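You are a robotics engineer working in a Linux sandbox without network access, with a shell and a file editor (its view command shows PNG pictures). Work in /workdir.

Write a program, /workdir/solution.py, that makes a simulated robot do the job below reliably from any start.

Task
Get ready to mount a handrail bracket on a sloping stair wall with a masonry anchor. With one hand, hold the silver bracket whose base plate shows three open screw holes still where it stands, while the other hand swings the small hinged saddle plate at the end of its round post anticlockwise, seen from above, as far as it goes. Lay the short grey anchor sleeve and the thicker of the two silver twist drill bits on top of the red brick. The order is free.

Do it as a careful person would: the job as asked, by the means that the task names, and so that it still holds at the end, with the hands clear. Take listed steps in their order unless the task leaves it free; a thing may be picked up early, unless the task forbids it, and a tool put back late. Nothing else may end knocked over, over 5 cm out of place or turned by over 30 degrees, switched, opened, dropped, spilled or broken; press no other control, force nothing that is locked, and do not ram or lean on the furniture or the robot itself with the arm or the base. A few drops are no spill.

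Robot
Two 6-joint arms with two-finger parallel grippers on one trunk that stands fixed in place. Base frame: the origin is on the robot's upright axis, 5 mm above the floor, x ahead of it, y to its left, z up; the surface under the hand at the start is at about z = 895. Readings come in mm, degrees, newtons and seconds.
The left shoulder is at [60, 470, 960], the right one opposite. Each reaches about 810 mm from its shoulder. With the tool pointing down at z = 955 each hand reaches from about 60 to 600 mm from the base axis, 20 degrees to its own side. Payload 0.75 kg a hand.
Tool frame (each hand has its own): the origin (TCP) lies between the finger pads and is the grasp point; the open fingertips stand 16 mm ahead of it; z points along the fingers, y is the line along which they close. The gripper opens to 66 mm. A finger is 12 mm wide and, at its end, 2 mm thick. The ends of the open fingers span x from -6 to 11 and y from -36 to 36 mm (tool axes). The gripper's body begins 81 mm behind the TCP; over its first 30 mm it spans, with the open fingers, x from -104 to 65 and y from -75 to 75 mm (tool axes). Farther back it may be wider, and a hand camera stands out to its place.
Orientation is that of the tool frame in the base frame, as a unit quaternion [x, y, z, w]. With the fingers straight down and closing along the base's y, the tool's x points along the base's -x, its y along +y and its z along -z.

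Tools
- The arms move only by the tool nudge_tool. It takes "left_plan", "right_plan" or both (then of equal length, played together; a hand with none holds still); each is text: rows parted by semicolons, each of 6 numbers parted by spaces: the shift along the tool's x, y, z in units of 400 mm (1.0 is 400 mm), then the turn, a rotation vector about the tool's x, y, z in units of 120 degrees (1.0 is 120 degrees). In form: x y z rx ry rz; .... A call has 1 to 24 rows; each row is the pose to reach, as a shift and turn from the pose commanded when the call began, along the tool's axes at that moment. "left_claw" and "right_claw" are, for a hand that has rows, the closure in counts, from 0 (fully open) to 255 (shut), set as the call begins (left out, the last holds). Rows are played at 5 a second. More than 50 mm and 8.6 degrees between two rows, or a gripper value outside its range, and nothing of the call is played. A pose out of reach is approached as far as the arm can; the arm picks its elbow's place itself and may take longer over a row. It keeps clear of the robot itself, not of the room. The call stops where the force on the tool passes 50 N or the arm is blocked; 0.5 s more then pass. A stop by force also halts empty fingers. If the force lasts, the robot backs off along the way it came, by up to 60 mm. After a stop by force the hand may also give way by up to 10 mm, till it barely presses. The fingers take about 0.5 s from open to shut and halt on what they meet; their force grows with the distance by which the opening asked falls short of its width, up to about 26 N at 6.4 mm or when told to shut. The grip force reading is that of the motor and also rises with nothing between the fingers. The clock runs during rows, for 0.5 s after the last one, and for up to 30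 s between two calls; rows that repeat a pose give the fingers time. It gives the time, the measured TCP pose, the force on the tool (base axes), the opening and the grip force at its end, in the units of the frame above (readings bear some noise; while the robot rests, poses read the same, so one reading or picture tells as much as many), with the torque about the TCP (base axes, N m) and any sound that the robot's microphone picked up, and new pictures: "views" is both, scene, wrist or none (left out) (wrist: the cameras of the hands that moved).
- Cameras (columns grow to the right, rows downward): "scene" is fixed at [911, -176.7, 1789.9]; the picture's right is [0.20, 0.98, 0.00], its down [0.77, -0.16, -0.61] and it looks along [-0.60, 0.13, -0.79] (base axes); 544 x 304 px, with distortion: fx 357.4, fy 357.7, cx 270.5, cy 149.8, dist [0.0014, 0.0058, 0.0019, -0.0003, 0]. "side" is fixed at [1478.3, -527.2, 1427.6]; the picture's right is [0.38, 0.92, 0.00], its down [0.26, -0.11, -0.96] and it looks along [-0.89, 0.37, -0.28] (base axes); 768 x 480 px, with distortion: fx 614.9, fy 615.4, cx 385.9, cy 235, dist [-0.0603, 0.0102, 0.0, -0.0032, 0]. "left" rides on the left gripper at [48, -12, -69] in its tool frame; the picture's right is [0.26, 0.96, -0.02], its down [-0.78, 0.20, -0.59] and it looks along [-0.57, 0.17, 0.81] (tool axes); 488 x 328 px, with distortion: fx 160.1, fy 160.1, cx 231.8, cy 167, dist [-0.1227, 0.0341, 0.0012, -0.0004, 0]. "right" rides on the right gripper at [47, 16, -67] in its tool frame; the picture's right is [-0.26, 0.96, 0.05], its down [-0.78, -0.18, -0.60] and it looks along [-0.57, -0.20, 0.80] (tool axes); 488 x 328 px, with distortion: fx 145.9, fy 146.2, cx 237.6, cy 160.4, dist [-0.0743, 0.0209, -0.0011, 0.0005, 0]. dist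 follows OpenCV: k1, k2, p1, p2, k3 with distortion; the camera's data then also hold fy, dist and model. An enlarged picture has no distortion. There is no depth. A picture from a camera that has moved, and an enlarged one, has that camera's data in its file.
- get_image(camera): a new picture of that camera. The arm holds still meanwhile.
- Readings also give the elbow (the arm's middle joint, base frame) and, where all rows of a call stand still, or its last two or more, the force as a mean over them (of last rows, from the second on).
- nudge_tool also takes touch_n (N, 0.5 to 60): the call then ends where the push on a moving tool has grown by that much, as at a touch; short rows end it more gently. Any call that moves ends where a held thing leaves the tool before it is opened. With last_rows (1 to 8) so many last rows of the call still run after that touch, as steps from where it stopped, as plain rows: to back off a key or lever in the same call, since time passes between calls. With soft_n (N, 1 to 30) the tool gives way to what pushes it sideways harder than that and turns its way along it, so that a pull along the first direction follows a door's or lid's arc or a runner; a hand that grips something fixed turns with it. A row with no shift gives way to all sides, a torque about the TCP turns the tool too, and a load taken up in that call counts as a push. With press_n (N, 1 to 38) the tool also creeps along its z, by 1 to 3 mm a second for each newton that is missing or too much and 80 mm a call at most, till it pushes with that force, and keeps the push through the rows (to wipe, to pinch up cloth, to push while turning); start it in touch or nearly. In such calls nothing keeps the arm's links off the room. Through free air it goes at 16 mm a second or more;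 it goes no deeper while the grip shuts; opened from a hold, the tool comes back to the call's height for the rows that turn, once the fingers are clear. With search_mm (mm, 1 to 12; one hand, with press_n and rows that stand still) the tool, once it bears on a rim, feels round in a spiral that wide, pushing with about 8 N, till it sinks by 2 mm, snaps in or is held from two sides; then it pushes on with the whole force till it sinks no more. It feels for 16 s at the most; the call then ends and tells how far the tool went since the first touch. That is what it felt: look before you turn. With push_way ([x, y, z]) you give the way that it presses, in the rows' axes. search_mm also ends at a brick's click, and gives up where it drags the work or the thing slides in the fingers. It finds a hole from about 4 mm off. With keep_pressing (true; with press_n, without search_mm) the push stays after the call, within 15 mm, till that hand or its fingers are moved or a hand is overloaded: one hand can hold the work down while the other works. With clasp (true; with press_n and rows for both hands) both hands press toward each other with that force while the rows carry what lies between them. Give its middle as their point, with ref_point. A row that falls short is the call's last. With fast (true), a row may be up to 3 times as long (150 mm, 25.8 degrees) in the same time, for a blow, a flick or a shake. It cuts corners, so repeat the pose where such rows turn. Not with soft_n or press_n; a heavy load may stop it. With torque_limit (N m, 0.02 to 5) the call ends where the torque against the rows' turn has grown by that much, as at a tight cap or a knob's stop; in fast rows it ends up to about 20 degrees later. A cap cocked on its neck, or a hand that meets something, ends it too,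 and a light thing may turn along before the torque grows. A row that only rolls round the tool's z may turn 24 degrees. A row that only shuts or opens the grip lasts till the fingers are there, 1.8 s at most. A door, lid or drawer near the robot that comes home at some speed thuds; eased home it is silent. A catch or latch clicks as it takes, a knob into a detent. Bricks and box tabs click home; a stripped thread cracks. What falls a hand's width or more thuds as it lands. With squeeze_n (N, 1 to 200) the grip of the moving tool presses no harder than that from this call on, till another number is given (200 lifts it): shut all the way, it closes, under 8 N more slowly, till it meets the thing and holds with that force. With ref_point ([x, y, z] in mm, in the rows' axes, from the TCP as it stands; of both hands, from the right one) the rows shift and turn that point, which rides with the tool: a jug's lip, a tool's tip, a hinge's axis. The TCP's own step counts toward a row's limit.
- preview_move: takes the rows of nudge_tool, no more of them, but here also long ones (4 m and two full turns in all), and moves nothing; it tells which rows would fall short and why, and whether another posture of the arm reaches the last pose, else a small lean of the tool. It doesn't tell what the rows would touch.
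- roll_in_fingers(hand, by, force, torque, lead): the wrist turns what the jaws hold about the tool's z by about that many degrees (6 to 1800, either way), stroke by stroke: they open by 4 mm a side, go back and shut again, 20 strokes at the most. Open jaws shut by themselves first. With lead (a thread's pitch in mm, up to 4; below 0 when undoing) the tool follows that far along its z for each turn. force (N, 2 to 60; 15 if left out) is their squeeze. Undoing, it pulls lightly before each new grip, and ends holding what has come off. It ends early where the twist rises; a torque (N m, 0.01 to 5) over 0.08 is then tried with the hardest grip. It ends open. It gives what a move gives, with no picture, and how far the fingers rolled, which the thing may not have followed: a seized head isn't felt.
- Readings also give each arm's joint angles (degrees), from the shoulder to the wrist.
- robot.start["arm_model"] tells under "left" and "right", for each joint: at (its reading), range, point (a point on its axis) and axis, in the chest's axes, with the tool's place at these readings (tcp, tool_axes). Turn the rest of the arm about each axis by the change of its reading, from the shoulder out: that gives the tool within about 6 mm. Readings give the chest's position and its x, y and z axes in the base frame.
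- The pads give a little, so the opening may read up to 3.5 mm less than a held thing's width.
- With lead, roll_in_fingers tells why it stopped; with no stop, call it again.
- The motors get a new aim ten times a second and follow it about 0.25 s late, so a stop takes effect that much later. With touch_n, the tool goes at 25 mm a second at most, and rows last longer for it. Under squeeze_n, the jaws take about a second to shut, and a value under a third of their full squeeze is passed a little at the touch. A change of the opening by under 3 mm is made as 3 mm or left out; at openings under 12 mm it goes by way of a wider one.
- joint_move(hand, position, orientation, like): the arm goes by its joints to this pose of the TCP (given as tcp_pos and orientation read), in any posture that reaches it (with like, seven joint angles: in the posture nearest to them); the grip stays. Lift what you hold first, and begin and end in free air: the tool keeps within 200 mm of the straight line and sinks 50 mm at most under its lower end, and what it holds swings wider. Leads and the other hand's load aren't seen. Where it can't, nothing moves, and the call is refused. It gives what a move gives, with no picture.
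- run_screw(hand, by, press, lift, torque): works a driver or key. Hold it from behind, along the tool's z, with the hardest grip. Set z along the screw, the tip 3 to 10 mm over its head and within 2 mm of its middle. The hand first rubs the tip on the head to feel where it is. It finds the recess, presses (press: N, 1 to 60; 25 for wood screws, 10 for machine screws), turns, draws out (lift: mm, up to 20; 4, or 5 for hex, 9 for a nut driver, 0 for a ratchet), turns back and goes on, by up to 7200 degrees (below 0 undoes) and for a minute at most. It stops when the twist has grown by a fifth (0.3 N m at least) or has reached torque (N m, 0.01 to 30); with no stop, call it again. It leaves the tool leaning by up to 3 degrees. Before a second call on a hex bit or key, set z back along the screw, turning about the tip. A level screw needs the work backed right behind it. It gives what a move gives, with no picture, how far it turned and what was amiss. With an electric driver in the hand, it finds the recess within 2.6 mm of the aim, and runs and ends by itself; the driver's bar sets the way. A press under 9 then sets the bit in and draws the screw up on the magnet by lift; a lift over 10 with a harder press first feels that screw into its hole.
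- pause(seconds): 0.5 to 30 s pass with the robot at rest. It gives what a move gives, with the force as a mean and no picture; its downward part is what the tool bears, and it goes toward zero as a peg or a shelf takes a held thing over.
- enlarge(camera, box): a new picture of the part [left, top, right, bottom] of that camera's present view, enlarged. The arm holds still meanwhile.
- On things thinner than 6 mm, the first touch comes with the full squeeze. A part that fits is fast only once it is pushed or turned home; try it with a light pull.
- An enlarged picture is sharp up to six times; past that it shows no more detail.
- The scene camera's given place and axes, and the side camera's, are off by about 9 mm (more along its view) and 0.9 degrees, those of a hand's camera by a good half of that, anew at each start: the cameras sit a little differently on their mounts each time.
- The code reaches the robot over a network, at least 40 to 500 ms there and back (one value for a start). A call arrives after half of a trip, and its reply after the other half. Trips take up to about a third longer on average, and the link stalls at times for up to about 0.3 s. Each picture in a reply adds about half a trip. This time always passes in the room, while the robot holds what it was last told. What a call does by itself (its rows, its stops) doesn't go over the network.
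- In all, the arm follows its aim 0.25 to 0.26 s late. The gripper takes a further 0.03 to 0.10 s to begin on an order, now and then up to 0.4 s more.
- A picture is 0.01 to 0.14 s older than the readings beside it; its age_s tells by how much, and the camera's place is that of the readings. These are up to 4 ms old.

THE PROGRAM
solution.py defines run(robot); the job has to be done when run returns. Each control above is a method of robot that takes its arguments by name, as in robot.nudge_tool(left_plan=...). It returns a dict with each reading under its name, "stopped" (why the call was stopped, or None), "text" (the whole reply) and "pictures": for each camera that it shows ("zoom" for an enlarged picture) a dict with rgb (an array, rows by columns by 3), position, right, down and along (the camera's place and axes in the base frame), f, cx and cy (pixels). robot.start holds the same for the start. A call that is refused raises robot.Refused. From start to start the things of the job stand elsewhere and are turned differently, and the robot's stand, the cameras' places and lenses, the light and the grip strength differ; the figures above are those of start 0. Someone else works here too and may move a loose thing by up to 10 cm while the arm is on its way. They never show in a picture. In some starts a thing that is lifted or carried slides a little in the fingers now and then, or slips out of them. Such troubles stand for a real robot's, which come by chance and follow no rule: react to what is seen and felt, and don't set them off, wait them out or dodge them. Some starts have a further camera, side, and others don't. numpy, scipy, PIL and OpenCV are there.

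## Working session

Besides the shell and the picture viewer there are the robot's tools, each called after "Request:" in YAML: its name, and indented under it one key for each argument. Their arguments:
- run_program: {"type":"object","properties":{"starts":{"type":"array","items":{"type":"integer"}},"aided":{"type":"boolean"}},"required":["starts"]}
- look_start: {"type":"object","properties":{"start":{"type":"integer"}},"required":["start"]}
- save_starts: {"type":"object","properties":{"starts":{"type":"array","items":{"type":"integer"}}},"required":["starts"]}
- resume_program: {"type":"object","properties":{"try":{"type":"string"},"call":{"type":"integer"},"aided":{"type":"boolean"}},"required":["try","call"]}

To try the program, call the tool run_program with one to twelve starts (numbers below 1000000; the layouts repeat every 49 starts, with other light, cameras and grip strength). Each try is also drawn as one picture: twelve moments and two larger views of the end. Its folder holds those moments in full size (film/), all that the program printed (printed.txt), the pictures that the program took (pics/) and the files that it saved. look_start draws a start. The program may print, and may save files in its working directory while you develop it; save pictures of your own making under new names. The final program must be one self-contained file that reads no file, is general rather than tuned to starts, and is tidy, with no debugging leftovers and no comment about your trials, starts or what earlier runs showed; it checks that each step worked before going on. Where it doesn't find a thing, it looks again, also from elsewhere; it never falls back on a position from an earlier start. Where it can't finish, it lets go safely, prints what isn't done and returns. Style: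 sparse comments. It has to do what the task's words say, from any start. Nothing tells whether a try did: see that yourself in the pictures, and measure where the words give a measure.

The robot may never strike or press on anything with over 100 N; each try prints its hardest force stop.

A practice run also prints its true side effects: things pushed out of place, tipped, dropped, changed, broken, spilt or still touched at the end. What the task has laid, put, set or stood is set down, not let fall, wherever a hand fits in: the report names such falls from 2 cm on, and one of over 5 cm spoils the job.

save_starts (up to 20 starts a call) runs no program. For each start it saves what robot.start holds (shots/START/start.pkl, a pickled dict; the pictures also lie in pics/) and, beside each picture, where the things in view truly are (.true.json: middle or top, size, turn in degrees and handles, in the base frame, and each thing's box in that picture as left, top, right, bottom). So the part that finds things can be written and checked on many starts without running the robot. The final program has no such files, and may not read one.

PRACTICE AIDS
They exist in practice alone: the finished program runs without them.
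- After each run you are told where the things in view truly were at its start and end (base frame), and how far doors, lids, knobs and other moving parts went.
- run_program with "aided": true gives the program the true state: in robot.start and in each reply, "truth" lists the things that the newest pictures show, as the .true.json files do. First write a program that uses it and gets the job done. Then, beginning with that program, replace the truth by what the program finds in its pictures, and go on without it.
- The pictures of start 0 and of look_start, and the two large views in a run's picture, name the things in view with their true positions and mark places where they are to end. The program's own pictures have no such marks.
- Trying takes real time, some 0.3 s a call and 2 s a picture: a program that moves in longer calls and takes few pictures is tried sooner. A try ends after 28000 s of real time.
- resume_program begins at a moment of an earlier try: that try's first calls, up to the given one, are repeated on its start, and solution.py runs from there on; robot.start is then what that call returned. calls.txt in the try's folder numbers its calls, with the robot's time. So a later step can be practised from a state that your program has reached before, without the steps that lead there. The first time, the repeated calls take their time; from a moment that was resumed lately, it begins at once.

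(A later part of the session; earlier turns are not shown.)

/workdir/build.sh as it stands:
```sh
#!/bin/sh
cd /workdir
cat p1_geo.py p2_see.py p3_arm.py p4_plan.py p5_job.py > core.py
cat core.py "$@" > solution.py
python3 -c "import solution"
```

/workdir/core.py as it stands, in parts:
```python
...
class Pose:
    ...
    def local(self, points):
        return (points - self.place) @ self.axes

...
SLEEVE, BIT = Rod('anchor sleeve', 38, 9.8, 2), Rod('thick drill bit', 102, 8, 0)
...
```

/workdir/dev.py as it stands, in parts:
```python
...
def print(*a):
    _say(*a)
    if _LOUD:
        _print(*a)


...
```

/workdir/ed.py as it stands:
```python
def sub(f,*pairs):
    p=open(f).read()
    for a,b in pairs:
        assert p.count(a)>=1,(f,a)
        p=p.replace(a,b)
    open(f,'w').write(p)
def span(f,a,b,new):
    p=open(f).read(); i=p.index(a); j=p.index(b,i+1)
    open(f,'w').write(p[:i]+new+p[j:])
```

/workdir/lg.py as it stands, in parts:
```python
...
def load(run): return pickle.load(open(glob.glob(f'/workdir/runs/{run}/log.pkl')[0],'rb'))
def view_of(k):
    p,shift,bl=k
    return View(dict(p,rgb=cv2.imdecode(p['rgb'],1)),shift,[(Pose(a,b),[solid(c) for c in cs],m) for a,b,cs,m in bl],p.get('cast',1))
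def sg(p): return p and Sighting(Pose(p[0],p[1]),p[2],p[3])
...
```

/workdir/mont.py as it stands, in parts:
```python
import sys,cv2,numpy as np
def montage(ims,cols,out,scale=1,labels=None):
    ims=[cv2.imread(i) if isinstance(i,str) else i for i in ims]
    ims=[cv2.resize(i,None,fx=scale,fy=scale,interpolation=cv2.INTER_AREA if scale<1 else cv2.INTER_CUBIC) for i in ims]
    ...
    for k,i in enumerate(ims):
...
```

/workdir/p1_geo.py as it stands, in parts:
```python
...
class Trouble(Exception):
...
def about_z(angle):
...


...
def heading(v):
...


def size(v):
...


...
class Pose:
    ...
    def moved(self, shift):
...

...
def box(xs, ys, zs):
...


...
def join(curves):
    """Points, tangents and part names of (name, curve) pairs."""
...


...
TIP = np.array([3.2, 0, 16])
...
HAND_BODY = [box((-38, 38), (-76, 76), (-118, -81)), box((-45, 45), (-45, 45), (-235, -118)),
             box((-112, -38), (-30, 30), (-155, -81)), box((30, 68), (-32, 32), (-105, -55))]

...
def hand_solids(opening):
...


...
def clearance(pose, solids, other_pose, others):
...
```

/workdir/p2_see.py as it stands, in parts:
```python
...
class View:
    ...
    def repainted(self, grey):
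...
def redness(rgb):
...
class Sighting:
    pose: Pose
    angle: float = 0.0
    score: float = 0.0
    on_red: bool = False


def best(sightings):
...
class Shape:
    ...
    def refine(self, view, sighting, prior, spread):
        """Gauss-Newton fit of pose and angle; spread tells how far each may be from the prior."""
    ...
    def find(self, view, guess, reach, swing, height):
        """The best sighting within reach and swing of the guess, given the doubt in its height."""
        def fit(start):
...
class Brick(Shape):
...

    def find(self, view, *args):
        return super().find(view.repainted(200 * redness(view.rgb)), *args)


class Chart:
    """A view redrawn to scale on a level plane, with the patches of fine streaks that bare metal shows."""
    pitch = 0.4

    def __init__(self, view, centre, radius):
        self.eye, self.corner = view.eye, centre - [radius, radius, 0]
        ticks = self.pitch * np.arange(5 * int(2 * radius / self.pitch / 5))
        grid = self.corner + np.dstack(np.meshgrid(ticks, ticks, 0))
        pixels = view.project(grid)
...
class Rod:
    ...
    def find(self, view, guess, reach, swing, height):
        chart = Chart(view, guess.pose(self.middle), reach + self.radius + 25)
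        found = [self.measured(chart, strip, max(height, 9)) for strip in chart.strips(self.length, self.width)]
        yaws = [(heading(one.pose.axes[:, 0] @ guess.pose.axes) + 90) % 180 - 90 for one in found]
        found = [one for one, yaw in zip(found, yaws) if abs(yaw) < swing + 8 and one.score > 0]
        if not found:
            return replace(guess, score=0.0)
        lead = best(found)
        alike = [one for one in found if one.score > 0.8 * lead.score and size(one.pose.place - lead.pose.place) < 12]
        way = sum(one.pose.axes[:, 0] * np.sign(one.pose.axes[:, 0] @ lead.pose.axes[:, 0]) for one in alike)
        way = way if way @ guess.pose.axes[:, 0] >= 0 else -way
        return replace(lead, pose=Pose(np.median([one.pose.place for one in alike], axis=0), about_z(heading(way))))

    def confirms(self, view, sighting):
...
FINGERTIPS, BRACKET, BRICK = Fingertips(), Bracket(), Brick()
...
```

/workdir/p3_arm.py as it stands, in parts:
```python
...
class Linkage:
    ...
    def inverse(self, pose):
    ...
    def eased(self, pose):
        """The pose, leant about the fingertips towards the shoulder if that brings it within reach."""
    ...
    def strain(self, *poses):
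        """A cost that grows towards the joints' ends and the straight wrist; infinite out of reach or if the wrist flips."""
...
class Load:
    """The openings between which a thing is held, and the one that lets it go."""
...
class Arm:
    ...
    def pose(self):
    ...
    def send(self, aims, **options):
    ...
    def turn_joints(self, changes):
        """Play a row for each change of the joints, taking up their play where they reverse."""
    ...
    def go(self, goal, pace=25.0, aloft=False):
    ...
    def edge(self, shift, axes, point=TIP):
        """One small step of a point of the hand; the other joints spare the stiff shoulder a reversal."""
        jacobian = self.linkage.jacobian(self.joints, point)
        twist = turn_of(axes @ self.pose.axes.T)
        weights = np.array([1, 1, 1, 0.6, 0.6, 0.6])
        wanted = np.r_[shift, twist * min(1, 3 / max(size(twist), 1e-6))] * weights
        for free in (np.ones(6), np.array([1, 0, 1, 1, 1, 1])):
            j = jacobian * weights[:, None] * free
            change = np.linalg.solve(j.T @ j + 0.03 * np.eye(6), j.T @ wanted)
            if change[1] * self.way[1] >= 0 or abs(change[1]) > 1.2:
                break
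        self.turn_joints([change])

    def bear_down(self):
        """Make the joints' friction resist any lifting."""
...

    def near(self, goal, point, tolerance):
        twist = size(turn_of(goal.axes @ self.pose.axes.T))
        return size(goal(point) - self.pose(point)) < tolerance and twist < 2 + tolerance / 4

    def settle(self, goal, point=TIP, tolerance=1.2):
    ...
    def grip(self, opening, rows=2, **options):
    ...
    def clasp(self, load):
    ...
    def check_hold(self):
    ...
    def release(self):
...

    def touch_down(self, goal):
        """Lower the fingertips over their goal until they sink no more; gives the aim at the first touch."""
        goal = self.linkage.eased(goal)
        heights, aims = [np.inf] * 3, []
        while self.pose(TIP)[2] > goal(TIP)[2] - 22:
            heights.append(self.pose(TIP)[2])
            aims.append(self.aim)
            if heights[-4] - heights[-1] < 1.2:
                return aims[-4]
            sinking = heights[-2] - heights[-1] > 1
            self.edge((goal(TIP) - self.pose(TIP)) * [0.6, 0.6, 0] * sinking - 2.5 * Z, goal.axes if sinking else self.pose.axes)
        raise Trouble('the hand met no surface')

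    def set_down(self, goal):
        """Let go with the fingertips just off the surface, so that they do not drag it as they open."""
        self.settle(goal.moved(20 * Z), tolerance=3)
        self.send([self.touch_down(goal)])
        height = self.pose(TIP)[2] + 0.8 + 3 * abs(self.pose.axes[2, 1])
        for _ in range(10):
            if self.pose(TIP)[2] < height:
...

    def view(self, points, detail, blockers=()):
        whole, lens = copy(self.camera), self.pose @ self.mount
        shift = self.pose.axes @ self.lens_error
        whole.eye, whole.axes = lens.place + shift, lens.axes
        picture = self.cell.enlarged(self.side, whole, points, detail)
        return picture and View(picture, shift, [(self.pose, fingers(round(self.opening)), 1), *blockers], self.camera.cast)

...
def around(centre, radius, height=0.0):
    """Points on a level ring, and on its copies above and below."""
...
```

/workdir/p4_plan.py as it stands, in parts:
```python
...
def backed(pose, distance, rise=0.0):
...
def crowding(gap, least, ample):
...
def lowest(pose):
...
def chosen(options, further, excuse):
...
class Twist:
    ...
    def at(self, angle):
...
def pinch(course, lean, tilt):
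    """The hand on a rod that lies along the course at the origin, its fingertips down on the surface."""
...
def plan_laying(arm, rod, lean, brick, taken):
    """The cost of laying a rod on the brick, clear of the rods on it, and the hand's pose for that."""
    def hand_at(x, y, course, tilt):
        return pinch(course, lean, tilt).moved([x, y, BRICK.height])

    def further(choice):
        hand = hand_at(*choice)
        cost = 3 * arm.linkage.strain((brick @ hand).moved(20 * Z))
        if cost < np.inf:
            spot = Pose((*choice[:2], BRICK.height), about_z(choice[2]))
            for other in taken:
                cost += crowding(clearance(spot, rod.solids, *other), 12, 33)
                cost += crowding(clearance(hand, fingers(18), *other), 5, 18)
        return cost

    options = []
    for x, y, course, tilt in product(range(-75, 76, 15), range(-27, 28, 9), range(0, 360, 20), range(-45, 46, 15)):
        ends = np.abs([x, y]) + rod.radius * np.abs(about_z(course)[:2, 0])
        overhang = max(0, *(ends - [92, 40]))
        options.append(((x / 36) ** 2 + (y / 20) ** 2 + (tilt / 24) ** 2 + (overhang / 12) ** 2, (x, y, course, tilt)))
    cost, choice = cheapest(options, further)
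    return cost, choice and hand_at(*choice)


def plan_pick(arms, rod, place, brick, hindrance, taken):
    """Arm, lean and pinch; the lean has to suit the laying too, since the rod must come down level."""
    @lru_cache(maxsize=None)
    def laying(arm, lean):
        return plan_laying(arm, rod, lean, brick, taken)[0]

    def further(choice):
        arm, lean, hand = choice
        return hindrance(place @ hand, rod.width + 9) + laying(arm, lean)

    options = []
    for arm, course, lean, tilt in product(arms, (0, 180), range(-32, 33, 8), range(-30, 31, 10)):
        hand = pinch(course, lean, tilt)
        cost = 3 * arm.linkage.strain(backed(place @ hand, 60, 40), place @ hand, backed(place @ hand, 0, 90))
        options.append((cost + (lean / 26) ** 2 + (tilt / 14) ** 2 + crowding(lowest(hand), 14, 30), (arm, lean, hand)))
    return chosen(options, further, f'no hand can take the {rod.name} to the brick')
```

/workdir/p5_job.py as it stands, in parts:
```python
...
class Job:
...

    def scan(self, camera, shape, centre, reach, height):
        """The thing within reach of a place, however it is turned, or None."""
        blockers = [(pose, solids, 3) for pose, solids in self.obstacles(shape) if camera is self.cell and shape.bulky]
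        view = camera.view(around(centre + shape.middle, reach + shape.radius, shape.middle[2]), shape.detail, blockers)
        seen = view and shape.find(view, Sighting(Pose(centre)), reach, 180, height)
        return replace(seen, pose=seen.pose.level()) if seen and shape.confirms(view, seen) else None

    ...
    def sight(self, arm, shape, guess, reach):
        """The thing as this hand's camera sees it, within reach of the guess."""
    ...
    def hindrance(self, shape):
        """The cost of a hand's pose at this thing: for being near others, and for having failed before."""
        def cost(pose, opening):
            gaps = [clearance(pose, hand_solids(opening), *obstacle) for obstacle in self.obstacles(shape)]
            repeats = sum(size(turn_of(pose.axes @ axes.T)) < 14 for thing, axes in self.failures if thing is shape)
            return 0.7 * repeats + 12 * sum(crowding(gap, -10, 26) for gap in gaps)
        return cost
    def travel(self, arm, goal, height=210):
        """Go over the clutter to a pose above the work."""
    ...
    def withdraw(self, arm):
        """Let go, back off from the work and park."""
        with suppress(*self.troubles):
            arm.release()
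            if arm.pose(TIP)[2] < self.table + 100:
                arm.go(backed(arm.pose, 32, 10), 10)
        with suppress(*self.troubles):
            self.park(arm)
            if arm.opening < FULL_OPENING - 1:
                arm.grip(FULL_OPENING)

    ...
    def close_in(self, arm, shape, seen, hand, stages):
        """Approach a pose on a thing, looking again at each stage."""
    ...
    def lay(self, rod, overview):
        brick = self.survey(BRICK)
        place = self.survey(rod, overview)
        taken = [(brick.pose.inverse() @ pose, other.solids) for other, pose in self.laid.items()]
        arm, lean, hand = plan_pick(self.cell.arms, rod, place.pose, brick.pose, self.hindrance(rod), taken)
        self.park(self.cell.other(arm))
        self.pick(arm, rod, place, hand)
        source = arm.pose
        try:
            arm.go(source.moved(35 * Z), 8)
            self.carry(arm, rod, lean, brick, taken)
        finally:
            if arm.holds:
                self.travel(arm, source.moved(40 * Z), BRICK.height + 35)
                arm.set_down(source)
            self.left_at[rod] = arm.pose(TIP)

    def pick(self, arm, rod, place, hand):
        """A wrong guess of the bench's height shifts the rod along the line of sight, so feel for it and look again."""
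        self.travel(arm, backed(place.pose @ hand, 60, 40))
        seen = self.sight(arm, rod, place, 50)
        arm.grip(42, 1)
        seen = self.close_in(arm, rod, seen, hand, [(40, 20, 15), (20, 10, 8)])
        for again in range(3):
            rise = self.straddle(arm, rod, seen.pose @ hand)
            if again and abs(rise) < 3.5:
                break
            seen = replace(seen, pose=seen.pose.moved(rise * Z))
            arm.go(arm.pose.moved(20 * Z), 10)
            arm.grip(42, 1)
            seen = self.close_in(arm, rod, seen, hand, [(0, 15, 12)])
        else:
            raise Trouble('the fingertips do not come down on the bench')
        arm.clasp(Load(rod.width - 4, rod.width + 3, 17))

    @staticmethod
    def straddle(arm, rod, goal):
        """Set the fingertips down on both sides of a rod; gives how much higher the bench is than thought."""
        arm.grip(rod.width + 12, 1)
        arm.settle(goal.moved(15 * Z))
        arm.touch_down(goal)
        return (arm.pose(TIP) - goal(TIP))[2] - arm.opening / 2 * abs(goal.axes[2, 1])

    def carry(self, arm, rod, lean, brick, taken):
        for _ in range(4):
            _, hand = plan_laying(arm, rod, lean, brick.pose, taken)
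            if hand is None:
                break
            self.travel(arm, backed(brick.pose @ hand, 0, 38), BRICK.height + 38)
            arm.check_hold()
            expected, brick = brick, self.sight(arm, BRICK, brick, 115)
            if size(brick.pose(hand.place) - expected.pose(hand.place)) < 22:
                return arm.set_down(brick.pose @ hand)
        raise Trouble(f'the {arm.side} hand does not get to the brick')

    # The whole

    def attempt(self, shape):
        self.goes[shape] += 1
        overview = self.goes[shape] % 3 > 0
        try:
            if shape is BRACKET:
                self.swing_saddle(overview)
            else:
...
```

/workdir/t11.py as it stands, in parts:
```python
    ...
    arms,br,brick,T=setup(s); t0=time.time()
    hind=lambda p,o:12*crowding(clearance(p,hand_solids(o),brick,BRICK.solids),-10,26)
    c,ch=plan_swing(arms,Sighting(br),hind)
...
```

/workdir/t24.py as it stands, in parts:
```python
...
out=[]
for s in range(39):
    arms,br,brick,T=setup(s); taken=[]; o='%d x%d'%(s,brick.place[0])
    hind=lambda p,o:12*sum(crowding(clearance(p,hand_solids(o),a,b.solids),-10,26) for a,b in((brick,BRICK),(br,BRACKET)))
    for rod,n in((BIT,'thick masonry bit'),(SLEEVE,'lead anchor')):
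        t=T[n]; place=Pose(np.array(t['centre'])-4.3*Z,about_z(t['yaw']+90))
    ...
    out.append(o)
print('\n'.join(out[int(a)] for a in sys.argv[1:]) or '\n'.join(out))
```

```bash
cd /workdir && cp p5_job.py p5_v20.txt && cp p3_arm.py p3_v20.txt && python3 - <<'E'
from ed import *
sub('p1_geo.py',("box((-112, -38), (-30, 30), (-155, -81))","box((-110, -38), (-30, 30), (-155, -94))"))
sub('p3_arm.py',("        self.turn_joints([change])\n\n    def bear_down","        self.turn_joints([change / max(np.abs(change).max() / 5, 1)])\n\n    def bear_down"),
("    def near(self, goal","""    def lift(self, height):
        \"\"\"Rise by the shoulder alone; it starts late, and the other joints would drag the fingertips meanwhile.\"\"\"
        top = self.pose(TIP)[2] + height
        for _ in range(16):
            if self.pose(TIP)[2] < top:
                self.turn_joints([np.array([0, -0.5, 0, 0, 0, 0])])

    def near(self, goal"""))
span('p3_arm.py',"    def touch_down","    def view(self, points, detail, blockers=())",'''    def touch_down(self, goal):
        """Lower the fingertips over their goal until they sink no more, and let them rest there lightly."""
        goal = self.linkage.eased(goal)
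        heights, aims = [np.inf] * 3, []
        while self.pose(TIP)[2] > goal(TIP)[2] - 24:
            heights.append(self.pose(TIP)[2])
            aims.append(self.aim)
            if heights[-4] - heights[-1] < 1.2:
                return self.send([aims[-4]])
            sinking = 1 < heights[-2] - heights[-1] < np.inf
            self.edge((goal(TIP) - self.pose(TIP)) * [0.6, 0.6, 0] * sinking - 2.5 * Z, goal.axes if sinking else self.pose.axes)
        raise Trouble('the hand met no surface')

    def set_down(self, goal):
        self.settle(goal.moved(30 * Z), tolerance=5)
        self.touch_down(goal)
        self.release()

''')
sub('p2_see.py',("    on_red: bool = False\n","    on_red: bool = False\n    roomiest: float = 0.0\n"),
("""        return replace(lead, pose=Pose(np.median([one.pose.place for one in alike], axis=0), about_z(heading(way))))
""","""        pose = Pose(np.median([one.pose.place for one in alike], axis=0), about_z(heading(way)))
        return replace(lead, pose=pose, roomiest=self.roomiest(chart, pose))

    def roomiest(self, chart, pose):
        \"\"\"The place near the middle where the least other metal lies in the fingers' way.\"\"\"
        def clutter(x):
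            beside = np.meshgrid(x + np.arange(-14, 15), np.outer([-1, 1], self.width / 2 + np.arange(6, 17)), 0)
            return (chart.at(chart.streaks[0], pose(np.dstack(beside))) > 0.12).mean() + abs(x) / 2000

        return min(range(-6, 7, 2), key=clutter)
"""))
span('p2_see.py',"    def find(self, view, *args):","class Chart",'''    def find(self, view, *args):
        return super().find(view.repainted(200 * redness(view.rgb)), *args)

    def adjusted(self, view, guess):
        """A close view shows few of its edges, so it may only shift a good guess a little."""
        view = view.repainted(200 * redness(view.rgb))
        starts = [replace(guess, pose=guess.pose @ Pose([0, y, z])) for y in (0, -14, 14) for z in (0, -10, 10)]
        fits = [self.refine(view, start, guess, np.array([6, 12, 6, 2, 2, 5, 1])) for start in starts]
        return best([replace(fit, score=fit.score - (size(fit.pose(self.middle) - guess.pose(self.middle)) / 55) ** 2) for fit in fits])


''')
span('p4_plan.py',"    def further(choice):\n        arm, lean, hand = choice","    return chosen(options, further, f'no hand",'''    def further(choice):
        arm, lean, hand = choice
        return hindrance(place @ hand, rod.width + 10) + laying(arm, lean)

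    options = []
    for arm, course, lean, tilt in product(arms, (0, 180), range(-36, 37, 6), range(-25, 26, 5)):
        hand = pinch(course, lean, tilt)
        cost = 3 * arm.linkage.strain(backed(place @ hand, 60, 40), backed(place @ hand, 0, 30), place @ hand)
        options.append((cost + ((lean - 10) / 30) ** 2 + (tilt / 6) ** 2 + crowding(lowest(hand), 14, 30), (arm, lean, hand)))
''')
sub('p5_job.py',
("""    def scan(self, camera, shape, centre, reach, height):
""","""    def scan(self, camera, shape, centre, reach, height, axes=np.eye(3)):
"""),("Sighting(Pose(centre)), reach, 180","Sighting(Pose(centre, axes)), reach, 180"),
("arm.go(backed(arm.pose, 32, 10), 10)","arm.lift(8)\n                arm.go(backed(arm.pose, 32, 3), 10)"),
("            arm.go(source.moved(35 * Z), 8)\n","            arm.lift(20)\n"),
("self.carry(arm, rod, lean, brick, taken)","self.carry(arm, rod, lean, hand, brick, taken)"),
("12 * sum(crowding(gap, -10, 26) for gap in gaps)","8 * sum(crowding(gap, -8, 24) for gap in gaps)"))
span('p5_job.py',"    def pick(self","    # The whole",'''    def pick(self, arm, rod, place, hand):
        """A wrong guess of the bench's height shifts the rod along the line of sight, so feel for it and look again."""
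        self.travel(arm, backed(place.pose @ hand, 60, 40))
        seen = self.sight(arm, rod, place, 50)
        hand = hand.moved(seen.roomiest * X)
        arm.grip(42, 1)
        seen = self.close_in(arm, rod, seen, hand, [(20, 38, 15), (0, 36, 8)])
        for _ in range(3):
            rise = self.straddle(arm, rod, seen.pose @ hand)
            if abs(rise) < 3.5:
                break
            seen = replace(seen, pose=seen.pose.moved(rise * Z))
            arm.lift(22)
            arm.grip(42, 1)
            seen = self.sight(arm, rod, seen, 15)
            arm.settle(backed(seen.pose @ hand, 0, 25), tolerance=4)
        else:
            raise Trouble('the fingertips do not come down on the bench')
        # Tilted jaws leave the bench as they shut.
        arm.grip(rod.width + 4.5, 1)
        arm.touch_down(arm.pose)
        arm.clasp(Load(rod.width - 4, rod.width + 3, rod.width + 5))

    @staticmethod
    def straddle(arm, rod, goal):
        """Set the fingertips down on both sides of a rod; gives how much higher the bench is than thought."""
        arm.grip(rod.width + 10, 1)
        arm.touch_down(goal)
        return (arm.pose(TIP) - goal(TIP))[2] - arm.opening / 2 * abs(goal.axes[2, 1])

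    def carry(self, arm, rod, lean, grip, brick, taken):
        for _ in range(3):
            _, hand = plan_laying(arm, rod, lean, brick.pose, taken)
            if hand is None:
                break
            self.travel(arm, backed(brick.pose @ hand, 0, 38), BRICK.height + 38)
            arm.check_hold()
            afar = self.scan(self.cell, BRICK, brick.pose.place, 115, 1, brick.pose.axes)
            if afar and size(afar.pose(hand.place) - brick.pose(hand.place)) > 15:
                brick = afar
                continue
            rods = [(arm.pose @ grip.inverse(), rod.solids, 7)] + [(brick.pose @ pose, solids, 12) for pose, solids in taken]
            near = BRICK.adjusted(arm.view(around(brick.pose(BRICK.middle), BRICK.radius, 40), BRICK.detail, rods), brick)
            if afar or near.score > 0.4:
                return arm.set_down((near if near.score > 0.4 else brick).pose @ hand)
            break
        raise Trouble(f'the {arm.side} hand does not get to the brick')

''')
sub('t24.py',("12*sum(crowding(clearance(p,hand_solids(o),a,b.solids),-10,26)","8*sum(crowding(clearance(p,hand_solids(o),a,b.solids),-8,24)"),("print('\\n'.join(out[int(a)] for a in sys.argv[1:]) or '\\n'.join(out))","print('\\n'.join(out))"),("for s in range(39):","for s in [int(a) for a in sys.argv[1:]] or range(39):"))
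sub('t11.py',("12*crowding(clearance(p,hand_solids(o),brick,BRICK.solids),-10,26)","8*crowding(clearance(p,hand_solids(o),brick,BRICK.solids),-8,24)"))
E
./build.sh dev.py; (python3 t11.py > /tmp/t11_new.txt &) ; time python3 t24.py; diff <(tr '|' '\n' < /tmp/t11_old.txt | sed 's/ c[0-9.]* / /; s/ [0-9]s//') <(tr '|' '\n' < /tmp/t11_new.txt| sed 's/ c[0-9.]* / /; s/ [0-9]s//') | grep '^>' | tr '\n' ' '
```

```text
0 x610 l c0 l24 t0/0 (15,0) l c3 l-12 t0/15 (-15,27)
1 x612 l c4 l12 t-5/-30 (15,9) l c8 l30 t0/30 (-75,18)
2 x615 l c0 l30 t0/0 (0,0) l c4 l-18 t0/15 (-30,18)
3 x631 l c5 l-6 t-10/30 (15,9) l c6 l-6 t0/-30 (45,27)
4 x622 l c5 l6 t-10/-30 (0,0) l c3 l30 t0/0 (45,18)
5 x583 l c2 l6 t0/-15 (-15,-9) l c4 l30 t0/0 (15,18)
6 x628 r c4 l30 t-5/30 (-15,9) l c8 l36 t0/-45 (45,27)
7 x669 l c5 l30 t10/-15 (15,9) l c5 l-30 t0/15 (-15,27)
8 x595 l c1 l24 t5/0 (0,0) l c4 l24 t0/-15 (-30,27)
9 x703 l c13 l-18 t-15/45 (-15,-9) l c12 l-30 t0/45 (60,-27)
10 x595 l c5 l6 t-10/-30 (15,0) l c4 l30 t0/-15 (30,27)
11 x674 l c3 l-30 t0/15 (15,0) l c4 l-30 t0/15 (-15,18)
12 x613 l c2 l6 t-5/-30 (0,0) l c4 l0 t0/-30 (15,27)
13 x640 l c5 l6 t-10/-30 (15,9) l c6 l-6 t0/-30 (45,27)
14 x645 l c3 l6 t-5/-30 (0,0) l c4 l0 t0/15 (30,27)
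15 x619 l c2 l18 t0/-15 (15,9) l c5 l-24 t0/15 (-30,27)
16 x630 l c16 l6 t-20/-30 (30,9) l c6 l24 t0/-15 (60,27)
17 x635 l c5 l-24 t-10/15 (0,-9) l c4 l-24 t0/15 (45,-18)
18 x636 r c13 l36 t-5/45 (-45,18) l c5 l30 t5/30 (45,9)
19 x620 l c4 l6 t-5/-30 (15,9) l c8 l36 t0/0 (-60,18)
20 x587 l c0 l6 t0/-15 (0,0) l c2 l6 t0/0 (45,9)
21 x610 l c3 l12 t-5/-30 (0,-9) l c8 l-30 t0/-15 (-75,0)
22 x590 l c2 l6 t-5/-30 (0,0) l c4 l6 t-5/15 (30,18)
23 x591 l c0 l24 t0/0 (0,0) l c3 l6 t0/-15 (15,-27)
24 x615 l c5 l0 t-10/30 (0,0) l c4 l30 t0/0 (-45,-18)
25 x597 l c5 l6 t-10/30 (0,0) l c4 l-6 t0/30 (-30,-18)
26 x604 l c3 l-12 t-5/15 (-15,-9) l c4 l-12 t0/15 (30,-27)
27 x624 l c12 l12 t-15/-45 (15,0) l c5 l30 t0/-15 (60,18)
28 x622 l c2 l24 t5/-15 (0,0) l c4 l-24 t0/15 (-30,27)
29 x635 l c3 l6 t-5/-30 (15,9) l c6 l0 t0/-30 (45,27)
30 x640 l c3 l18 t5/-30 (0,0) l c4 l-6 t0/30 (-15,27)
31 x645 l c4 l-18 t-5/30 (15,0) l c5 l-12 t0/30 (15,27)
32 x603 r c4 l30 t-5/15 (0,0) r c12 l0 t-10/-30 (-60,-18)
33 x653 l c3 l12 t5/-30 (0,0) l c4 l0 t0/30 (-15,27)
34 x610 l c2 l6 t-5/-15 (-15,-9) l c7 l-18 t-5/15 (-30,27)
35 x608 l c1 l6 t0/-15 (15,9) l c5 l6 t0/-30 (-15,-27)
36 x657 l c2 l0 t0/-30 (0,0) l c4 l6 t0/-30 (15,27)
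37 x594 l c1 l-12 t0/15 (0,0) l c4 l6 t0/-15 (0,-27)
38 x606 r c1 l-6 t0/15 (0,0) r c4 l6 t0/15 (0,27)
>  209:19 l-24/48 +0 f1 t34 l5  >  210:9 l-36/48 +24 f1 t34 l5  >  222:32 l-36/48 +0 f1 t28 l15  >  227:18 l-24/48 +0 f1 t28 l15  >  231:5 l-6/48 +0 f1 t28 l35  >  238:7 l12/48 +0 f1 t28 l35  >  250:2 l6/48 +0 f1 t28 l25  >  260:6 l-12/48 +0 f-1 t28 l-15  >  265:13 l6/48 +0 f-1 t28 l-25  >  267:12 l6/48 +0 f-1 t28 l-25  >  273:26 l6/48 +0 f-1 t28 l-25  >  275:17 l6/48 +0 f-1 t28 l-25  >  276:14 l6/48 +0 f-1 t28 l-25  >  276:22 l6/48 +0 f-1 t28 l-25  >  281:15 l6/48 +0 f-1 t28 l-15  >  295:29 l18/48 +0 f-1 t28 l-35  >  301:3 l18/48 +24 f1 t28 l45  >  306:1 l30/48 +12 f1 t28 l45  >  322:33 r-54/24 +24 f-1 t28 l55  
real	2m32.007s
user	2m31.885s
sys	0m0.076s
```

```bash
cd /workdir && python3 - <<'E'
import json,glob
f=glob.glob('shots/0/pics/*scene.true.json')[0]
d=json.load(open(f)); print(d.keys())
for k,v in d.items():
    if k!='things': print(k,str(v)[:600])
for t in d['things']:
    if 'goal' in t['name'] or 'brick'==t['name']: print(t)
E
```

```text
dict_keys(['time_s', 'things'])
time_s 0.0
{'name': 'brick', 'centre': [610.0, 236.0, 927.0], 'size': [215.0, 102.0, 65.0], 'yaw': 102.0, 'tilt': 0, 'foot_top_z': [895.0, 960.0], 'box': [360, 203, 460, 279]}
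```

```bash
cd /workdir && python3 - <<'E'
from ed import *
sub('p4_plan.py',("range(-45, 46, 15)):","range(-48, 49, 12)):"),("ends - [92, 40]","ends - [92, 45]"),
("((x / 36) ** 2 + (y / 20) ** 2 + (tilt / 24) ** 2 + (overhang / 12) ** 2, (x, y, course, tilt))","(size([(abs(x) - 20) / 32, y / 13, tilt / 24, overhang / 12]) ** 2, (x, y, course, tilt))"),
("strain(backed(place @ hand, 60, 40), backed(place @ hand, 0, 30), place @ hand)","strain(backed(place @ hand, 0, 36), place @ hand)"))
E
./build.sh dev.py; (python3 t24.py 0 1 3 6 7 9 13 16 > /tmp/a.txt &) ; python3 t24.py 18 19 21 24 27 31 32 34 36; sleep 3; cat /tmp/a.txt
cat > t29.py <<'E'
# constrained brick fit on logged hand views
from lg import *
out=[]
for d in sorted(glob.glob('runs/0[12]*/log.pkl')):
    L=pickle.load(open(d,'rb')); T={}; R=None
    for e in L:
        if e[0]=='call':
            T.update({t['name']:t for t in e[4].get('truth') or []})
        if e[0]=='find' and e[2]=='brick' and e[5][0]==115 and e[8]:
            v=view_of(e[3]); true=sg(e[8])
            for n,r in(('lead anchor',SLEEVE),('thick masonry bit',BIT)):
                t=T[n]; v.blockers.append((Pose(np.array(t['centre'])-4.3*Z,about_z(t['yaw']+90)),r.solids,11))
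            rng=np.random.default_rng(e[1]); o=d[5:8]+'.'+d[14:-8]+':%d'%e[1]
            for sh in([0,0,0],[8,-8,8],[-8,5,-8]):
                s=BRICK.adjusted(v,replace(true,pose=true.pose@Pose(sh))); o+=' %.1f(%d,%d)'%(s.score,*true.pose.local(s.pose(65*Z))[1:]-[0,65])
            out.append(o)
print('\n'.join('   '.join(out[i:i+3]) for i in range(0,len(out),3)))
E
python3 t29.py
```

```text
18 x636 l c13 l12 t-15/-48 (30,0) l c8 l24 t0/-36 (60,18)
19 x620 l c3 l6 t-5/-36 (15,0) l c5 l6 t0/24 (60,18)
21 x610 l c2 l30 t0/-12 (-30,0) l c3 l-30 t0/24 (30,0)
24 x615 l c3 l-12 t-5/-24 (-30,0) l c2 l30 t0/12 (30,0)
27 x624 l c10 l12 t-15/-36 (45,0) l c8 l18 t0/-24 (75,18)
31 x645 l c3 l-24 t0/24 (30,0) l c5 l-30 t0/24 (-15,18)
32 x603 r c4 l-12 t5/-24 (-30,0) r c9 l0 t-5/24 (-60,18)
34 x610 l c1 l0 t0/-24 (-15,0) l c6 l6 t0/-36 (75,0)
36 x657 l c1 l6 t0/-24 (30,0) l c4 l30 t5/12 (-60,9)
0 x610 l c0 l24 t0/0 (15,0) l c4 l-18 t0/24 (-45,9)
1 x612 l c3 l6 t-5/-36 (15,0) l c5 l0 t0/-24 (60,18)
3 x631 l c3 l-18 t-5/24 (30,0) l c6 l-30 t0/36 (-60,0)
6 x628 r c4 l30 t-5/36 (-30,0) l c7 l36 t0/36 (60,9)
7 x669 l c2 l30 t5/-12 (30,0) l c4 l-30 t0/24 (-15,9)
9 x703 l c12 l-18 t-15/-48 (-30,0) l c8 l-18 t0/-36 (-60,-18)
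13 x640 l c3 l6 t-5/-36 (15,0) l c5 l0 t0/-24 (60,18)
16 x630 l c15 l6 t-20/-36 (30,0) l c5 l18 t0/-24 (75,9)
010.18:142 0.6(0,0) 0.6(0,0) 0.6(0,0)   010.18:232 1.0(0,-2) 0.9(1,-2) 0.7(0,-3)   010.2:231 1.0(-2,2) 0.9(-3,2) 0.9(-2,2)
010.2:303 1.0(-2,2) 0.9(-2,2) 0.9(-2,2)   010.32:113 0.3(-4,-1) 0.3(-7,8) 0.4(-2,-8)   010.32:115 0.0(0,0) 0.0(-8,8) 0.0(5,-8)
010.32:175 0.6(0,-8) 0.5(0,-8) 0.7(0,-8)   010.6:667 0.7(-1,-9) 0.6(-1,-8) 0.7(-1,-10)   011.18:323 0.4(0,-1) 0.4(0,-1) 0.4(0,-2)
011.2:219 1.0(-2,2) 0.9(-2,2) 0.9(-2,2)   011.2:276 1.0(0,4) 0.9(0,4) 0.9(0,4)   011.6:379 0.8(-2,-7) 0.7(0,4) 0.7(-4,-13)
011.6:381 0.0(0,0) 0.0(-7,8) -0.0(5,-8)   011.6:457 1.0(-1,-7) 0.9(-1,-7) 0.9(-2,-10)   011.6:461 0.4(1,3) 0.4(0,4) 0.4(0,-7)
011.6:465 0.4(0,-1) 0.3(0,7) 0.4(0,-7)   016.16:229 0.4(-3,-12) 0.3(-4,-12) 0.4(-3,-13)   016.16:315 0.8(-2,-7) 0.6(0,-9) 0.8(-2,-9)
016.29:107 0.6(0,-6) 0.6(0,-5) 0.6(0,-7)   016.29:109 0.6(0,-5) 0.5(0,-4) 0.5(0,-5)   016.29:180 0.8(0,-5) 0.7(0,-5) 0.7(0,-6)
016.36:148 1.0(-2,-1) 0.9(-2,-2) 0.9(-2,-2)   016.36:207 0.7(-2,0) 0.7(-2,0) 0.7(-2,-1)   016.7:176 0.6(0,-5) 0.5(0,-4) 0.6(0,-5)
016.7:231 0.6(1,-7) 0.5(0,-7) 0.6(1,-7)   020.16:132 0.3(-3,-14) 0.0(-7,8) 0.3(-3,-15)   020.16:135 0.0(0,0) 0.2(-10,7) 0.1(-5,-14)
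020.16:207 0.6(0,-5) 0.5(0,-5) 0.6(0,-5)   020.27:443 0.6(0,0) 0.7(0,1) 0.6(1,0)   020.32:114 0.4(-3,-8) 0.3(-3,-8) 0.4(-2,-9)
020.32:116 0.4(-3,-8) 0.3(-3,-9) 0.4(-2,-27)   020.32:119 0.7(-3,-8) 0.6(-4,-6) 0.6(-4,-8)   020.32:123 0.9(-5,-6) 0.7(-5,-6) 0.9(-5,-6)
020.32:206 0.4(-4,-7) 0.3(-5,-5) 0.3(-3,-9)   020.32:208 0.7(-5,0) 0.2(-11,8) 0.7(-4,-9)   020.32:210 0.8(-5,-9) 0.7(-5,-9) 0.9(-5,-9)
020.32:214 -0.0(0,-6) 0.3(-6,-8) 0.4(-6,-10)   020.32:307 0.4(-3,-7) 0.4(-6,0) 0.4(-2,-7)   020.32:310 0.3(-3,-6) 0.3(-4,-6) 0.3(-3,-11)
020.32:402 0.4(-3,-7) 0.4(-6,1) 0.4(-2,-8)   020.32:404 0.3(-4,-5) 0.3(-5,-4) 0.4(-3,-6)   020.32:487 0.4(-3,-7) 0.4(-6,0) 0.4(-3,-7)
020.32:490 0.3(-4,-7) 0.3(-5,-6) 0.4(-1,-26)   020.32:556 0.7(-2,-7) 0.4(-1,-8) 0.7(-2,-8)   020.9:116 0.4(5,0) -0.1(3,9) 0.4(7,-8)
020.9:193 0.5(4,6) 0.4(2,12) 0.5(4,5)   020.9:196 0.0(0,0) -0.0(1,10) -0.0(5,-4)   020.9:200 -0.0(3,6) -0.1(3,6) -0.0(8,-6)
020.9:203 -0.0(5,1) -0.0(-7,9) -0.0(4,2)   020.9:288 0.5(4,5) 0.5(4,6) -0.0(5,3)   020.9:291 -0.0(5,0) -0.0(2,10) -0.0(6,-4)
020.9:376 -0.0(6,0) 0.5(4,6) 0.4(5,0)   020.9:379 -0.0(5,0) -0.0(2,10) -0.0(6,-4)   020.9:383 -0.0(4,5) -0.0(-7,10) -0.0(8,-6)
020.9:386 -0.0(4,0) -0.0(1,10) -0.0(6,-4)   020.9:461 -0.0(5,1) -0.0(3,7) -0.0(8,-7)   020.9:464 -0.0(3,3) -0.0(-8,7) -0.0(6,-7)
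```

```bash
cd /workdir && python3 - <<'E'
from ed import *
sub('p4_plan.py',("range(-75, 76, 15)","range(-60, 61, 15)"))
sub('p5_job.py',("near.score > 0.4","near.score > BRICK.least_score"))
E
./build.sh dev.py; (python3 t24.py 9 16 > /tmp/a.txt &) ; python3 t24.py 18 27 34; cat /tmp/a.txt
```

```text
18 x636 l c13 l12 t-15/-48 (30,0) l c8 l24 t0/-36 (60,18)
27 x624 l c10 l12 t-15/-36 (45,0) l c8 l30 t0/-48 (-45,9)
34 x610 l c1 l0 t0/-24 (-15,0) l c7 l6 t0/-12 (-30,-27)
9 x703 l c12 l-18 t-15/-48 (-30,0) l c8 l-18 t0/-36 (-60,-18)
16 x630 l c15 l6 t-20/-36 (30,0) l c5 l18 t0/-24 (60,9)
```

Request:
run_program:
  starts: [27,16,9,32]
  aided: true

```text
start 27: the program ran to its end; ended at 351 s after 272 calls; force stops 0; side effects: none; picture: runs/023_start27/film.png
truly, at the start (base frame, mm): bare handrail bracket middle [387.0, -21.0, 927.0], turned 146.0 degrees; bracket saddle middle [350.0, -76.0, 956.0], turned to -0.0 degrees (shut -40.0, open 40.0); lead anchor middle [473.0, 68.0, 895.0], turned -113.0 degrees; brick middle [624.0, 61.0, 923.0], turned 103.0 degrees; thick masonry bit middle [503.0, 44.0, 894.0], turned -28.0 degrees; pointed pan-head screw middle [465.0, 114.0, 895.0], turned 29.0 degrees; machine screw middle [554.0, -134.0, 894.0], turned 68.0 degrees; concrete screw middle [560.0, -237.0, 895.0], turned -67.0 degrees; machine screw middle [560.0, -110.0, 894.0], turned 87.0 degrees; concrete screw middle [562.0, -246.0, 895.0], turned -63.0 degrees; concrete screw middle [561.0, -255.0, 895.0], turned -59.0 degrees; thin masonry bit middle [571.0, -357.0, 893.0], turned -59.0 degrees; bracket cover plate middle [670.0, -222.0, 894.0], turned 10.0 degrees; hammer drill middle [512.0, -566.0, 1031.0],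 turned 56.0 degrees
truly, at the end (base frame, mm): bare handrail bracket middle [386.0, -20.0, 927.0], turned 148.0 degrees; bracket saddle middle [354.0, -77.0, 956.0], turned to 40.0 degrees (shut -40.0, open 40.0); lead anchor middle [604.0, 114.0, 960.0], turned -169.0 degrees; brick middle [625.0, 60.0, 923.0], turned 103.0 degrees; thick masonry bit middle [640.0, 96.0, 959.0], turned -6.0 degrees; blow-out pump middle [346.0, 511.0, 911.0], turned -174.0 degrees; hammer drill middle [512.0, -566.0, 1031.0], turned 56.0 degrees; pointed pan-head screw middle [466.0, 116.0, 895.0], turned 30.0 degrees; hole brush middle [454.0, 544.0, 899.0], turned -173.0 degrees
truly, parts that move: bracket saddle turns from -40 (shut) to 40 (open) degrees: -0 at the start, -0 to 40 on the way, 40 at the end

start 16: the program ran to its end; ended at 359 s after 323 calls; force stops 0; side effects: none; picture: runs/023_start16/film.png
truly, at the start (base frame, mm): bare handrail bracket middle [402.0, -89.0, 933.0], turned 116.0 degrees; bracket saddle middle [342.0, -118.0, 962.0], turned to -0.0 degrees (shut -40.0, open 40.0); lead anchor middle [485.0, 55.0, 901.0], turned -113.0 degrees; brick middle [630.0, 114.0, 929.0], turned 112.0 degrees; thick masonry bit middle [515.0, 30.0, 900.0], turned -29.0 degrees; pointed pan-head screw middle [478.0, 100.0, 901.0], turned 28.0 degrees; machine screw middle [563.0, -149.0, 900.0], turned 67.0 degrees; machine screw middle [569.0, -125.0, 900.0], turned 86.0 degrees; concrete screw middle [567.0, -252.0, 901.0], turned -68.0 degrees; concrete screw middle [569.0, -261.0, 901.0], turned -64.0 degrees; concrete screw middle [568.0, -270.0, 901.0], turned -60.0 degrees
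truly, at the end (base frame, mm): bare handrail bracket middle [402.0, -84.0, 933.0], turned 125.0 degrees; bracket saddle middle [350.0, -125.0, 962.0], turned to 40.0 degrees (shut -40.0, open 40.0); lead anchor middle [594.0, 164.0, 966.0], turned 162.0 degrees; brick middle [626.0, 116.0, 929.0], turned 113.0 degrees; thick masonry bit middle [623.0, 136.0, 965.0], turned -24.0 degrees; drill speed slider middle [514.0, -584.0, 1139.0], slid to 0.0 (shut 0.0, open 12.0); blow-out pump middle [365.0, 500.0, 917.0], turned -175.0 degrees; hammer drill middle [519.0, -589.0, 1037.0], turned 43.0 degrees; drill direction switch middle [530.0, -600.0, 1077.0], slid to -0.0 (shut -5.0, open 5.0); drill trigger middle [542.0, -614.0, 1059.0], slid to -0.0 (shut 0.0, open 8.0); drill mode collar middle [558.0, -631.0, 1106.0], turned to 45.0 degrees (shut 0.0, open 90.0)
truly, parts that move: bracket saddle turns from -40 (shut) to 40 (open) degrees: -0 at the start, -0 to 40 on the way, 40 at the end; drill speed slider slides from 0 (shut) to 12 (open) mm: 0 at the start, 0 to 0 on the way, 0 at the end; drill direction switch slides from -5 (shut) to 5 (open) mm: -0 at the start, -0 to -0 on the way, -0 at the end; drill trigger slides from 0 (shut) to 8 (open) mm: -0 at the start, -0 to -0 on the way, -0 at the end; drill mode collar turns from 0 (shut) to 90 (open) degrees: 45 at the start, 45 to 45 on the way, 45 at the end

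start 9: the program ran to its end; ended at 305 s after 310 calls; force stops 0; side effects: none; picture: runs/023_start9/film.png
truly, at the start (base frame, mm): bare handrail bracket middle [458.0, 111.0, 941.0], turned 120.0 degrees; bracket saddle middle [401.0, 77.0, 970.0], turned to -0.0 degrees (shut -40.0, open 40.0); lead anchor middle [570.0, 209.0, 909.0], turned -122.0 degrees; brick middle [703.0, 161.0, 937.0], turned -94.0 degrees; thick masonry bit middle [596.0, 180.0, 908.0], turned -38.0 degrees; drill speed slider middle [482.0, -434.0, 1147.0], slid to 0.0 (shut 0.0, open 12.0); hammer drill middle [489.0, -432.0, 1045.0], turned 106.0 degrees; drill direction switch middle [504.0, -428.0, 1084.0], slid to -0.0 (shut -5.0, open 5.0); drill trigger middle [522.0, -423.0, 1066.0], slid to -0.0 (shut 0.0, open 8.0); drill mode collar middle [545.0, -417.0, 1114.0], turned to 45.0 degrees (shut 0.0, open 90.0); drill chuck middle [576.0, -408.0, 1114.0], turned to 0.0 degrees (shut 0.0, open 150.0); battery pack middle [511.0, -426.0, 929.0], turned 106.0 degrees; safety goggles middle [437.0, -629.0, 938.0], turned 100.0 degrees; pack release button middle [567.0, -410.0, 924.0], turned to -0.0 degrees (shut 0.0, open 12.0); pointed pan-head screw middle [570.0, 255.0, 908.0], turned 19.0 degrees
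truly, at the end (base frame, mm): bare handrail bracket middle [459.0, 114.0, 941.0], turned 124.0 degrees; bracket saddle middle [407.0, 75.0, 970.0], turned to 40.0 degrees (shut -40.0, open 40.0); lead anchor middle [705.0, 189.0, 974.0], turned -152.0 degrees; brick middle [703.0, 161.0, 937.0], turned -94.0 degrees; thick masonry bit middle [741.0, 166.0, 973.0], turned 138.0 degrees; drill speed slider middle [482.0, -434.0, 1147.0], slid to 0.0 (shut 0.0, open 12.0); hammer drill middle [489.0, -432.0, 1045.0], turned 106.0 degrees; drill direction switch middle [504.0, -428.0, 1084.0], slid to -0.0 (shut -5.0, open 5.0); drill trigger middle [522.0, -423.0, 1066.0], slid to -0.0 (shut 0.0, open 8.0); drill mode collar middle [545.0, -417.0, 1114.0], turned to 45.0 degrees (shut 0.0, open 90.0); drill chuck middle [576.0, -408.0, 1114.0], turned to 0.0 degrees (shut 0.0, open 150.0); battery pack middle [511.0, -426.0, 929.0], turned 106.0 degrees; pack release button middle [567.0, -410.0, 924.0], turned to -0.0 degrees (shut 0.0, open 12.0)
truly, parts that move: bracket saddle turns from -40 (shut) to 40 (open) degrees: -0 at the start, -0 to 40 on the way, 40 at the end; drill speed slider slides from 0 (shut) to 12 (open) mm: 0 at the start, 0 to 0 on the way, 0 at the end; drill direction switch slides from -5 (shut) to 5 (open) mm: -0 at the start, -0 to -0 on the way, -0 at the end; drill trigger slides from 0 (shut) to 8 (open) mm: -0 at the start, -0 to -0 on the way, -0 at the end; drill mode collar turns from 0 (shut) to 90 (open) degrees: 45 at the start, 45 to 45 on the way, 45 at the end; drill chuck turns from 0 (shut) to 150 (open) degrees: 0 at the start, 0 to 0 on the way, 0 at the end; pack release button turns from 0 (shut) to 12 (open) degrees: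 -0 at the start, -0 to -0 on the way, -0 at the end

start 32: the program ran to its end; ended at 282 s after 273 calls; force stops 0; side effects: none; picture: runs/023_start32/film.png
truly, at the start (base frame, mm): bare handrail bracket middle [362.0, -103.0, 941.0], turned 132.0 degrees; bracket saddle middle [312.0, -148.0, 970.0], turned to 0.0 degrees (shut -40.0, open 40.0); lead anchor middle [461.0, -68.0, 909.0], turned -122.0 degrees; brick middle [603.0, -124.0, 937.0], turned 79.0 degrees; thick masonry bit middle [487.0, -97.0, 908.0], turned -38.0 degrees; blow-out pump middle [407.0, 389.0, 925.0], turned 177.0 degrees; pump plunger middle [419.0, 607.0, 925.0], slid to -0.0 (shut 0.0, open 90.0); hole brush middle [519.0, 404.0, 913.0], turned 178.0 degrees; machine screw middle [508.0, -281.0, 908.0], turned 59.0 degrees; machine screw middle [518.0, -258.0, 908.0], turned 77.0 degrees; left wall bracket saddle middle [469.0, 744.0, 1256.0], turned to 0.0 degrees (shut -40.0, open 40.0); pointed pan-head screw middle [461.0, -22.0, 909.0], turned 20.0 degrees; concrete screw middle [498.0, -383.0, 909.0], turned -76.0 degrees; mounted handrail bracket middle [471.0, 773.0, 1190.0], turned -5.0 degrees; concrete screw middle [498.0, -392.0, 909.0], turned -72.0 degrees; concrete screw middle [496.0, -402.0, 909.0], turned -68.0 degrees
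truly, at the end (base frame, mm): bare handrail bracket middle [362.0, -103.0, 941.0], turned 135.0 degrees; bracket saddle middle [318.0, -151.0, 970.0], turned to 40.0 degrees (shut -40.0, open 40.0); lead anchor middle [567.0, -169.0, 974.0], turned -170.0 degrees; brick middle [600.0, -125.0, 937.0], turned 78.0 degrees; thick masonry bit middle [587.0, -132.0, 973.0], turned 10.0 degrees; blow-out pump middle [407.0, 389.0, 925.0], turned 177.0 degrees; concrete screw middle [498.0, -383.0, 909.0], turned -76.0 degrees; drill speed slider middle [395.0, -692.0, 1148.0], slid to 0.0 (shut 0.0, open 12.0); concrete screw middle [498.0, -392.0, 909.0], turned -72.0 degrees; concrete screw middle [496.0, -402.0, 909.0], turned -68.0 degrees; machine screw middle [508.0, -281.0, 908.0], turned 59.0 degrees; machine screw middle [518.0, -258.0, 908.0], turned 77.0 degrees; hammer drill middle [402.0, -695.0, 1045.0], turned 70.0 degrees; drill direction switch middle [416.0, -700.0, 1085.0], slid to -0.0 (shut -5.0, open 5.0); thin masonry bit middle [490.0, -504.0, 907.0], turned -68.0 degrees; hole brush middle [519.0, 404.0, 913.0], turned 178.0 degrees
truly, parts that move: bracket saddle turns from -40 (shut) to 40 (open) degrees: 0 at the start, -0.4 to 40 on the way, 40 at the end; pump plunger slides from 0 (shut) to 90 (open) mm: -0 at the start, -0 to -0 on the way, -0 at the end; left wall bracket saddle turns from -40 (shut) to 40 (open) degrees: 0 at the start, 0 to 0 on the way, 0 at the end; drill speed slider slides from 0 (shut) to 12 (open) mm: 0 at the start, 0 to 0 on the way, 0 at the end; drill direction switch slides from -5 (shut) to 5 (open) mm: -0 at the start, -0 to -0 on the way, -0 at the end
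```

```bash
cd /workdir; cat > rl.py <<'E'
# rl.py '023*' : rod positions in brick frame from release on
from lg import *
for d in sorted(glob.glob('runs/'+sys.argv[1])):
    L=load(d[5:]); T={t['name']:t for t in L[0][1].get('truth') or []}; o={'thick masonry bit':[], 'lead anchor':[]}; w={}
    for e in L:
        if e[0]!='call': continue
        T.update({t['name']:t for t in e[4].get('truth') or []})
        if 'brick' not in T: continue
        b=Pose(T['brick']['centre'],about_z(T['brick']['yaw']%180))
        rel=[s for s in('left','right') if 190<e[3].get(s+'_claw',0)<210]
        for n,l in o.items():
            if n not in T: continue
            p=b.local(np.array(T[n]['centre']))-32*Z
            if rel and not l and p[2]>0:
                A=Rotation.from_quat(e[4][rel[0]+'_orientation']).as_matrix(); l.append(('t%.0f'%np.degrees(np.arcsin(A[2,1])),w[n]))
            if l and size(p-l[-1][1])>2.5: l.append((e[1],p))
            w[n]=p
    for n,l in o.items(): print(d[9:],n[-4:],*['%s:%d,%d,%d'%(a,*p.round()) for a,p in l])
E
python3 rl.py '023*'; grep -c . runs/023*/dev.txt; grep -h 'bit\|sleeve' runs/023*/dev.txt | awk '{print $(NF-7), $(NF-6)}' | head -0; for s in 9 16 27 32; do grep -h 'bit\|sleeve' runs/023_start$s/dev.txt | grep -o ' s[01]\.[0-9]*' | tr -d '\n s' | sed 's/0\./ ./g; s/1\.00/ 1/g'; echo; done
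```

```text
start16  bit t37:25,0,4 192:20,-4,4
start16 chor t-26:61,15,7 304:57,11,5
start27  bit t-33:39,-2,12 149:32,-22,4
start27 chor t-23:58,8,5
start32  bit t-24:-12,17,6 161:-10,11,4
start32 chor t24:-51,26,7 258:-50,23,5
start9  bit t-47:32,-8,6 155:11,-33,4 156:8,-38,4
start9 chor t-36:36,5,7 294:28,0,5
runs/023_start16/dev.txt:35
runs/023_start27/dev.txt:32
runs/023_start32/dev.txt:32
runs/023_start9/dev.txt:34
 1 .80 1 .99 1 1 .49 .92 .97 .97 .97 1 1 1 1
 1 .96 .50 .50 1 .95 1 1 1 .98 1 .95 1
 1 1 .80 1 1 .99 1 .98 .99 .79 .92 .98 1
 .99 1 .82 .91 .87 1 .89 1 .99 .98 1 1 1
```

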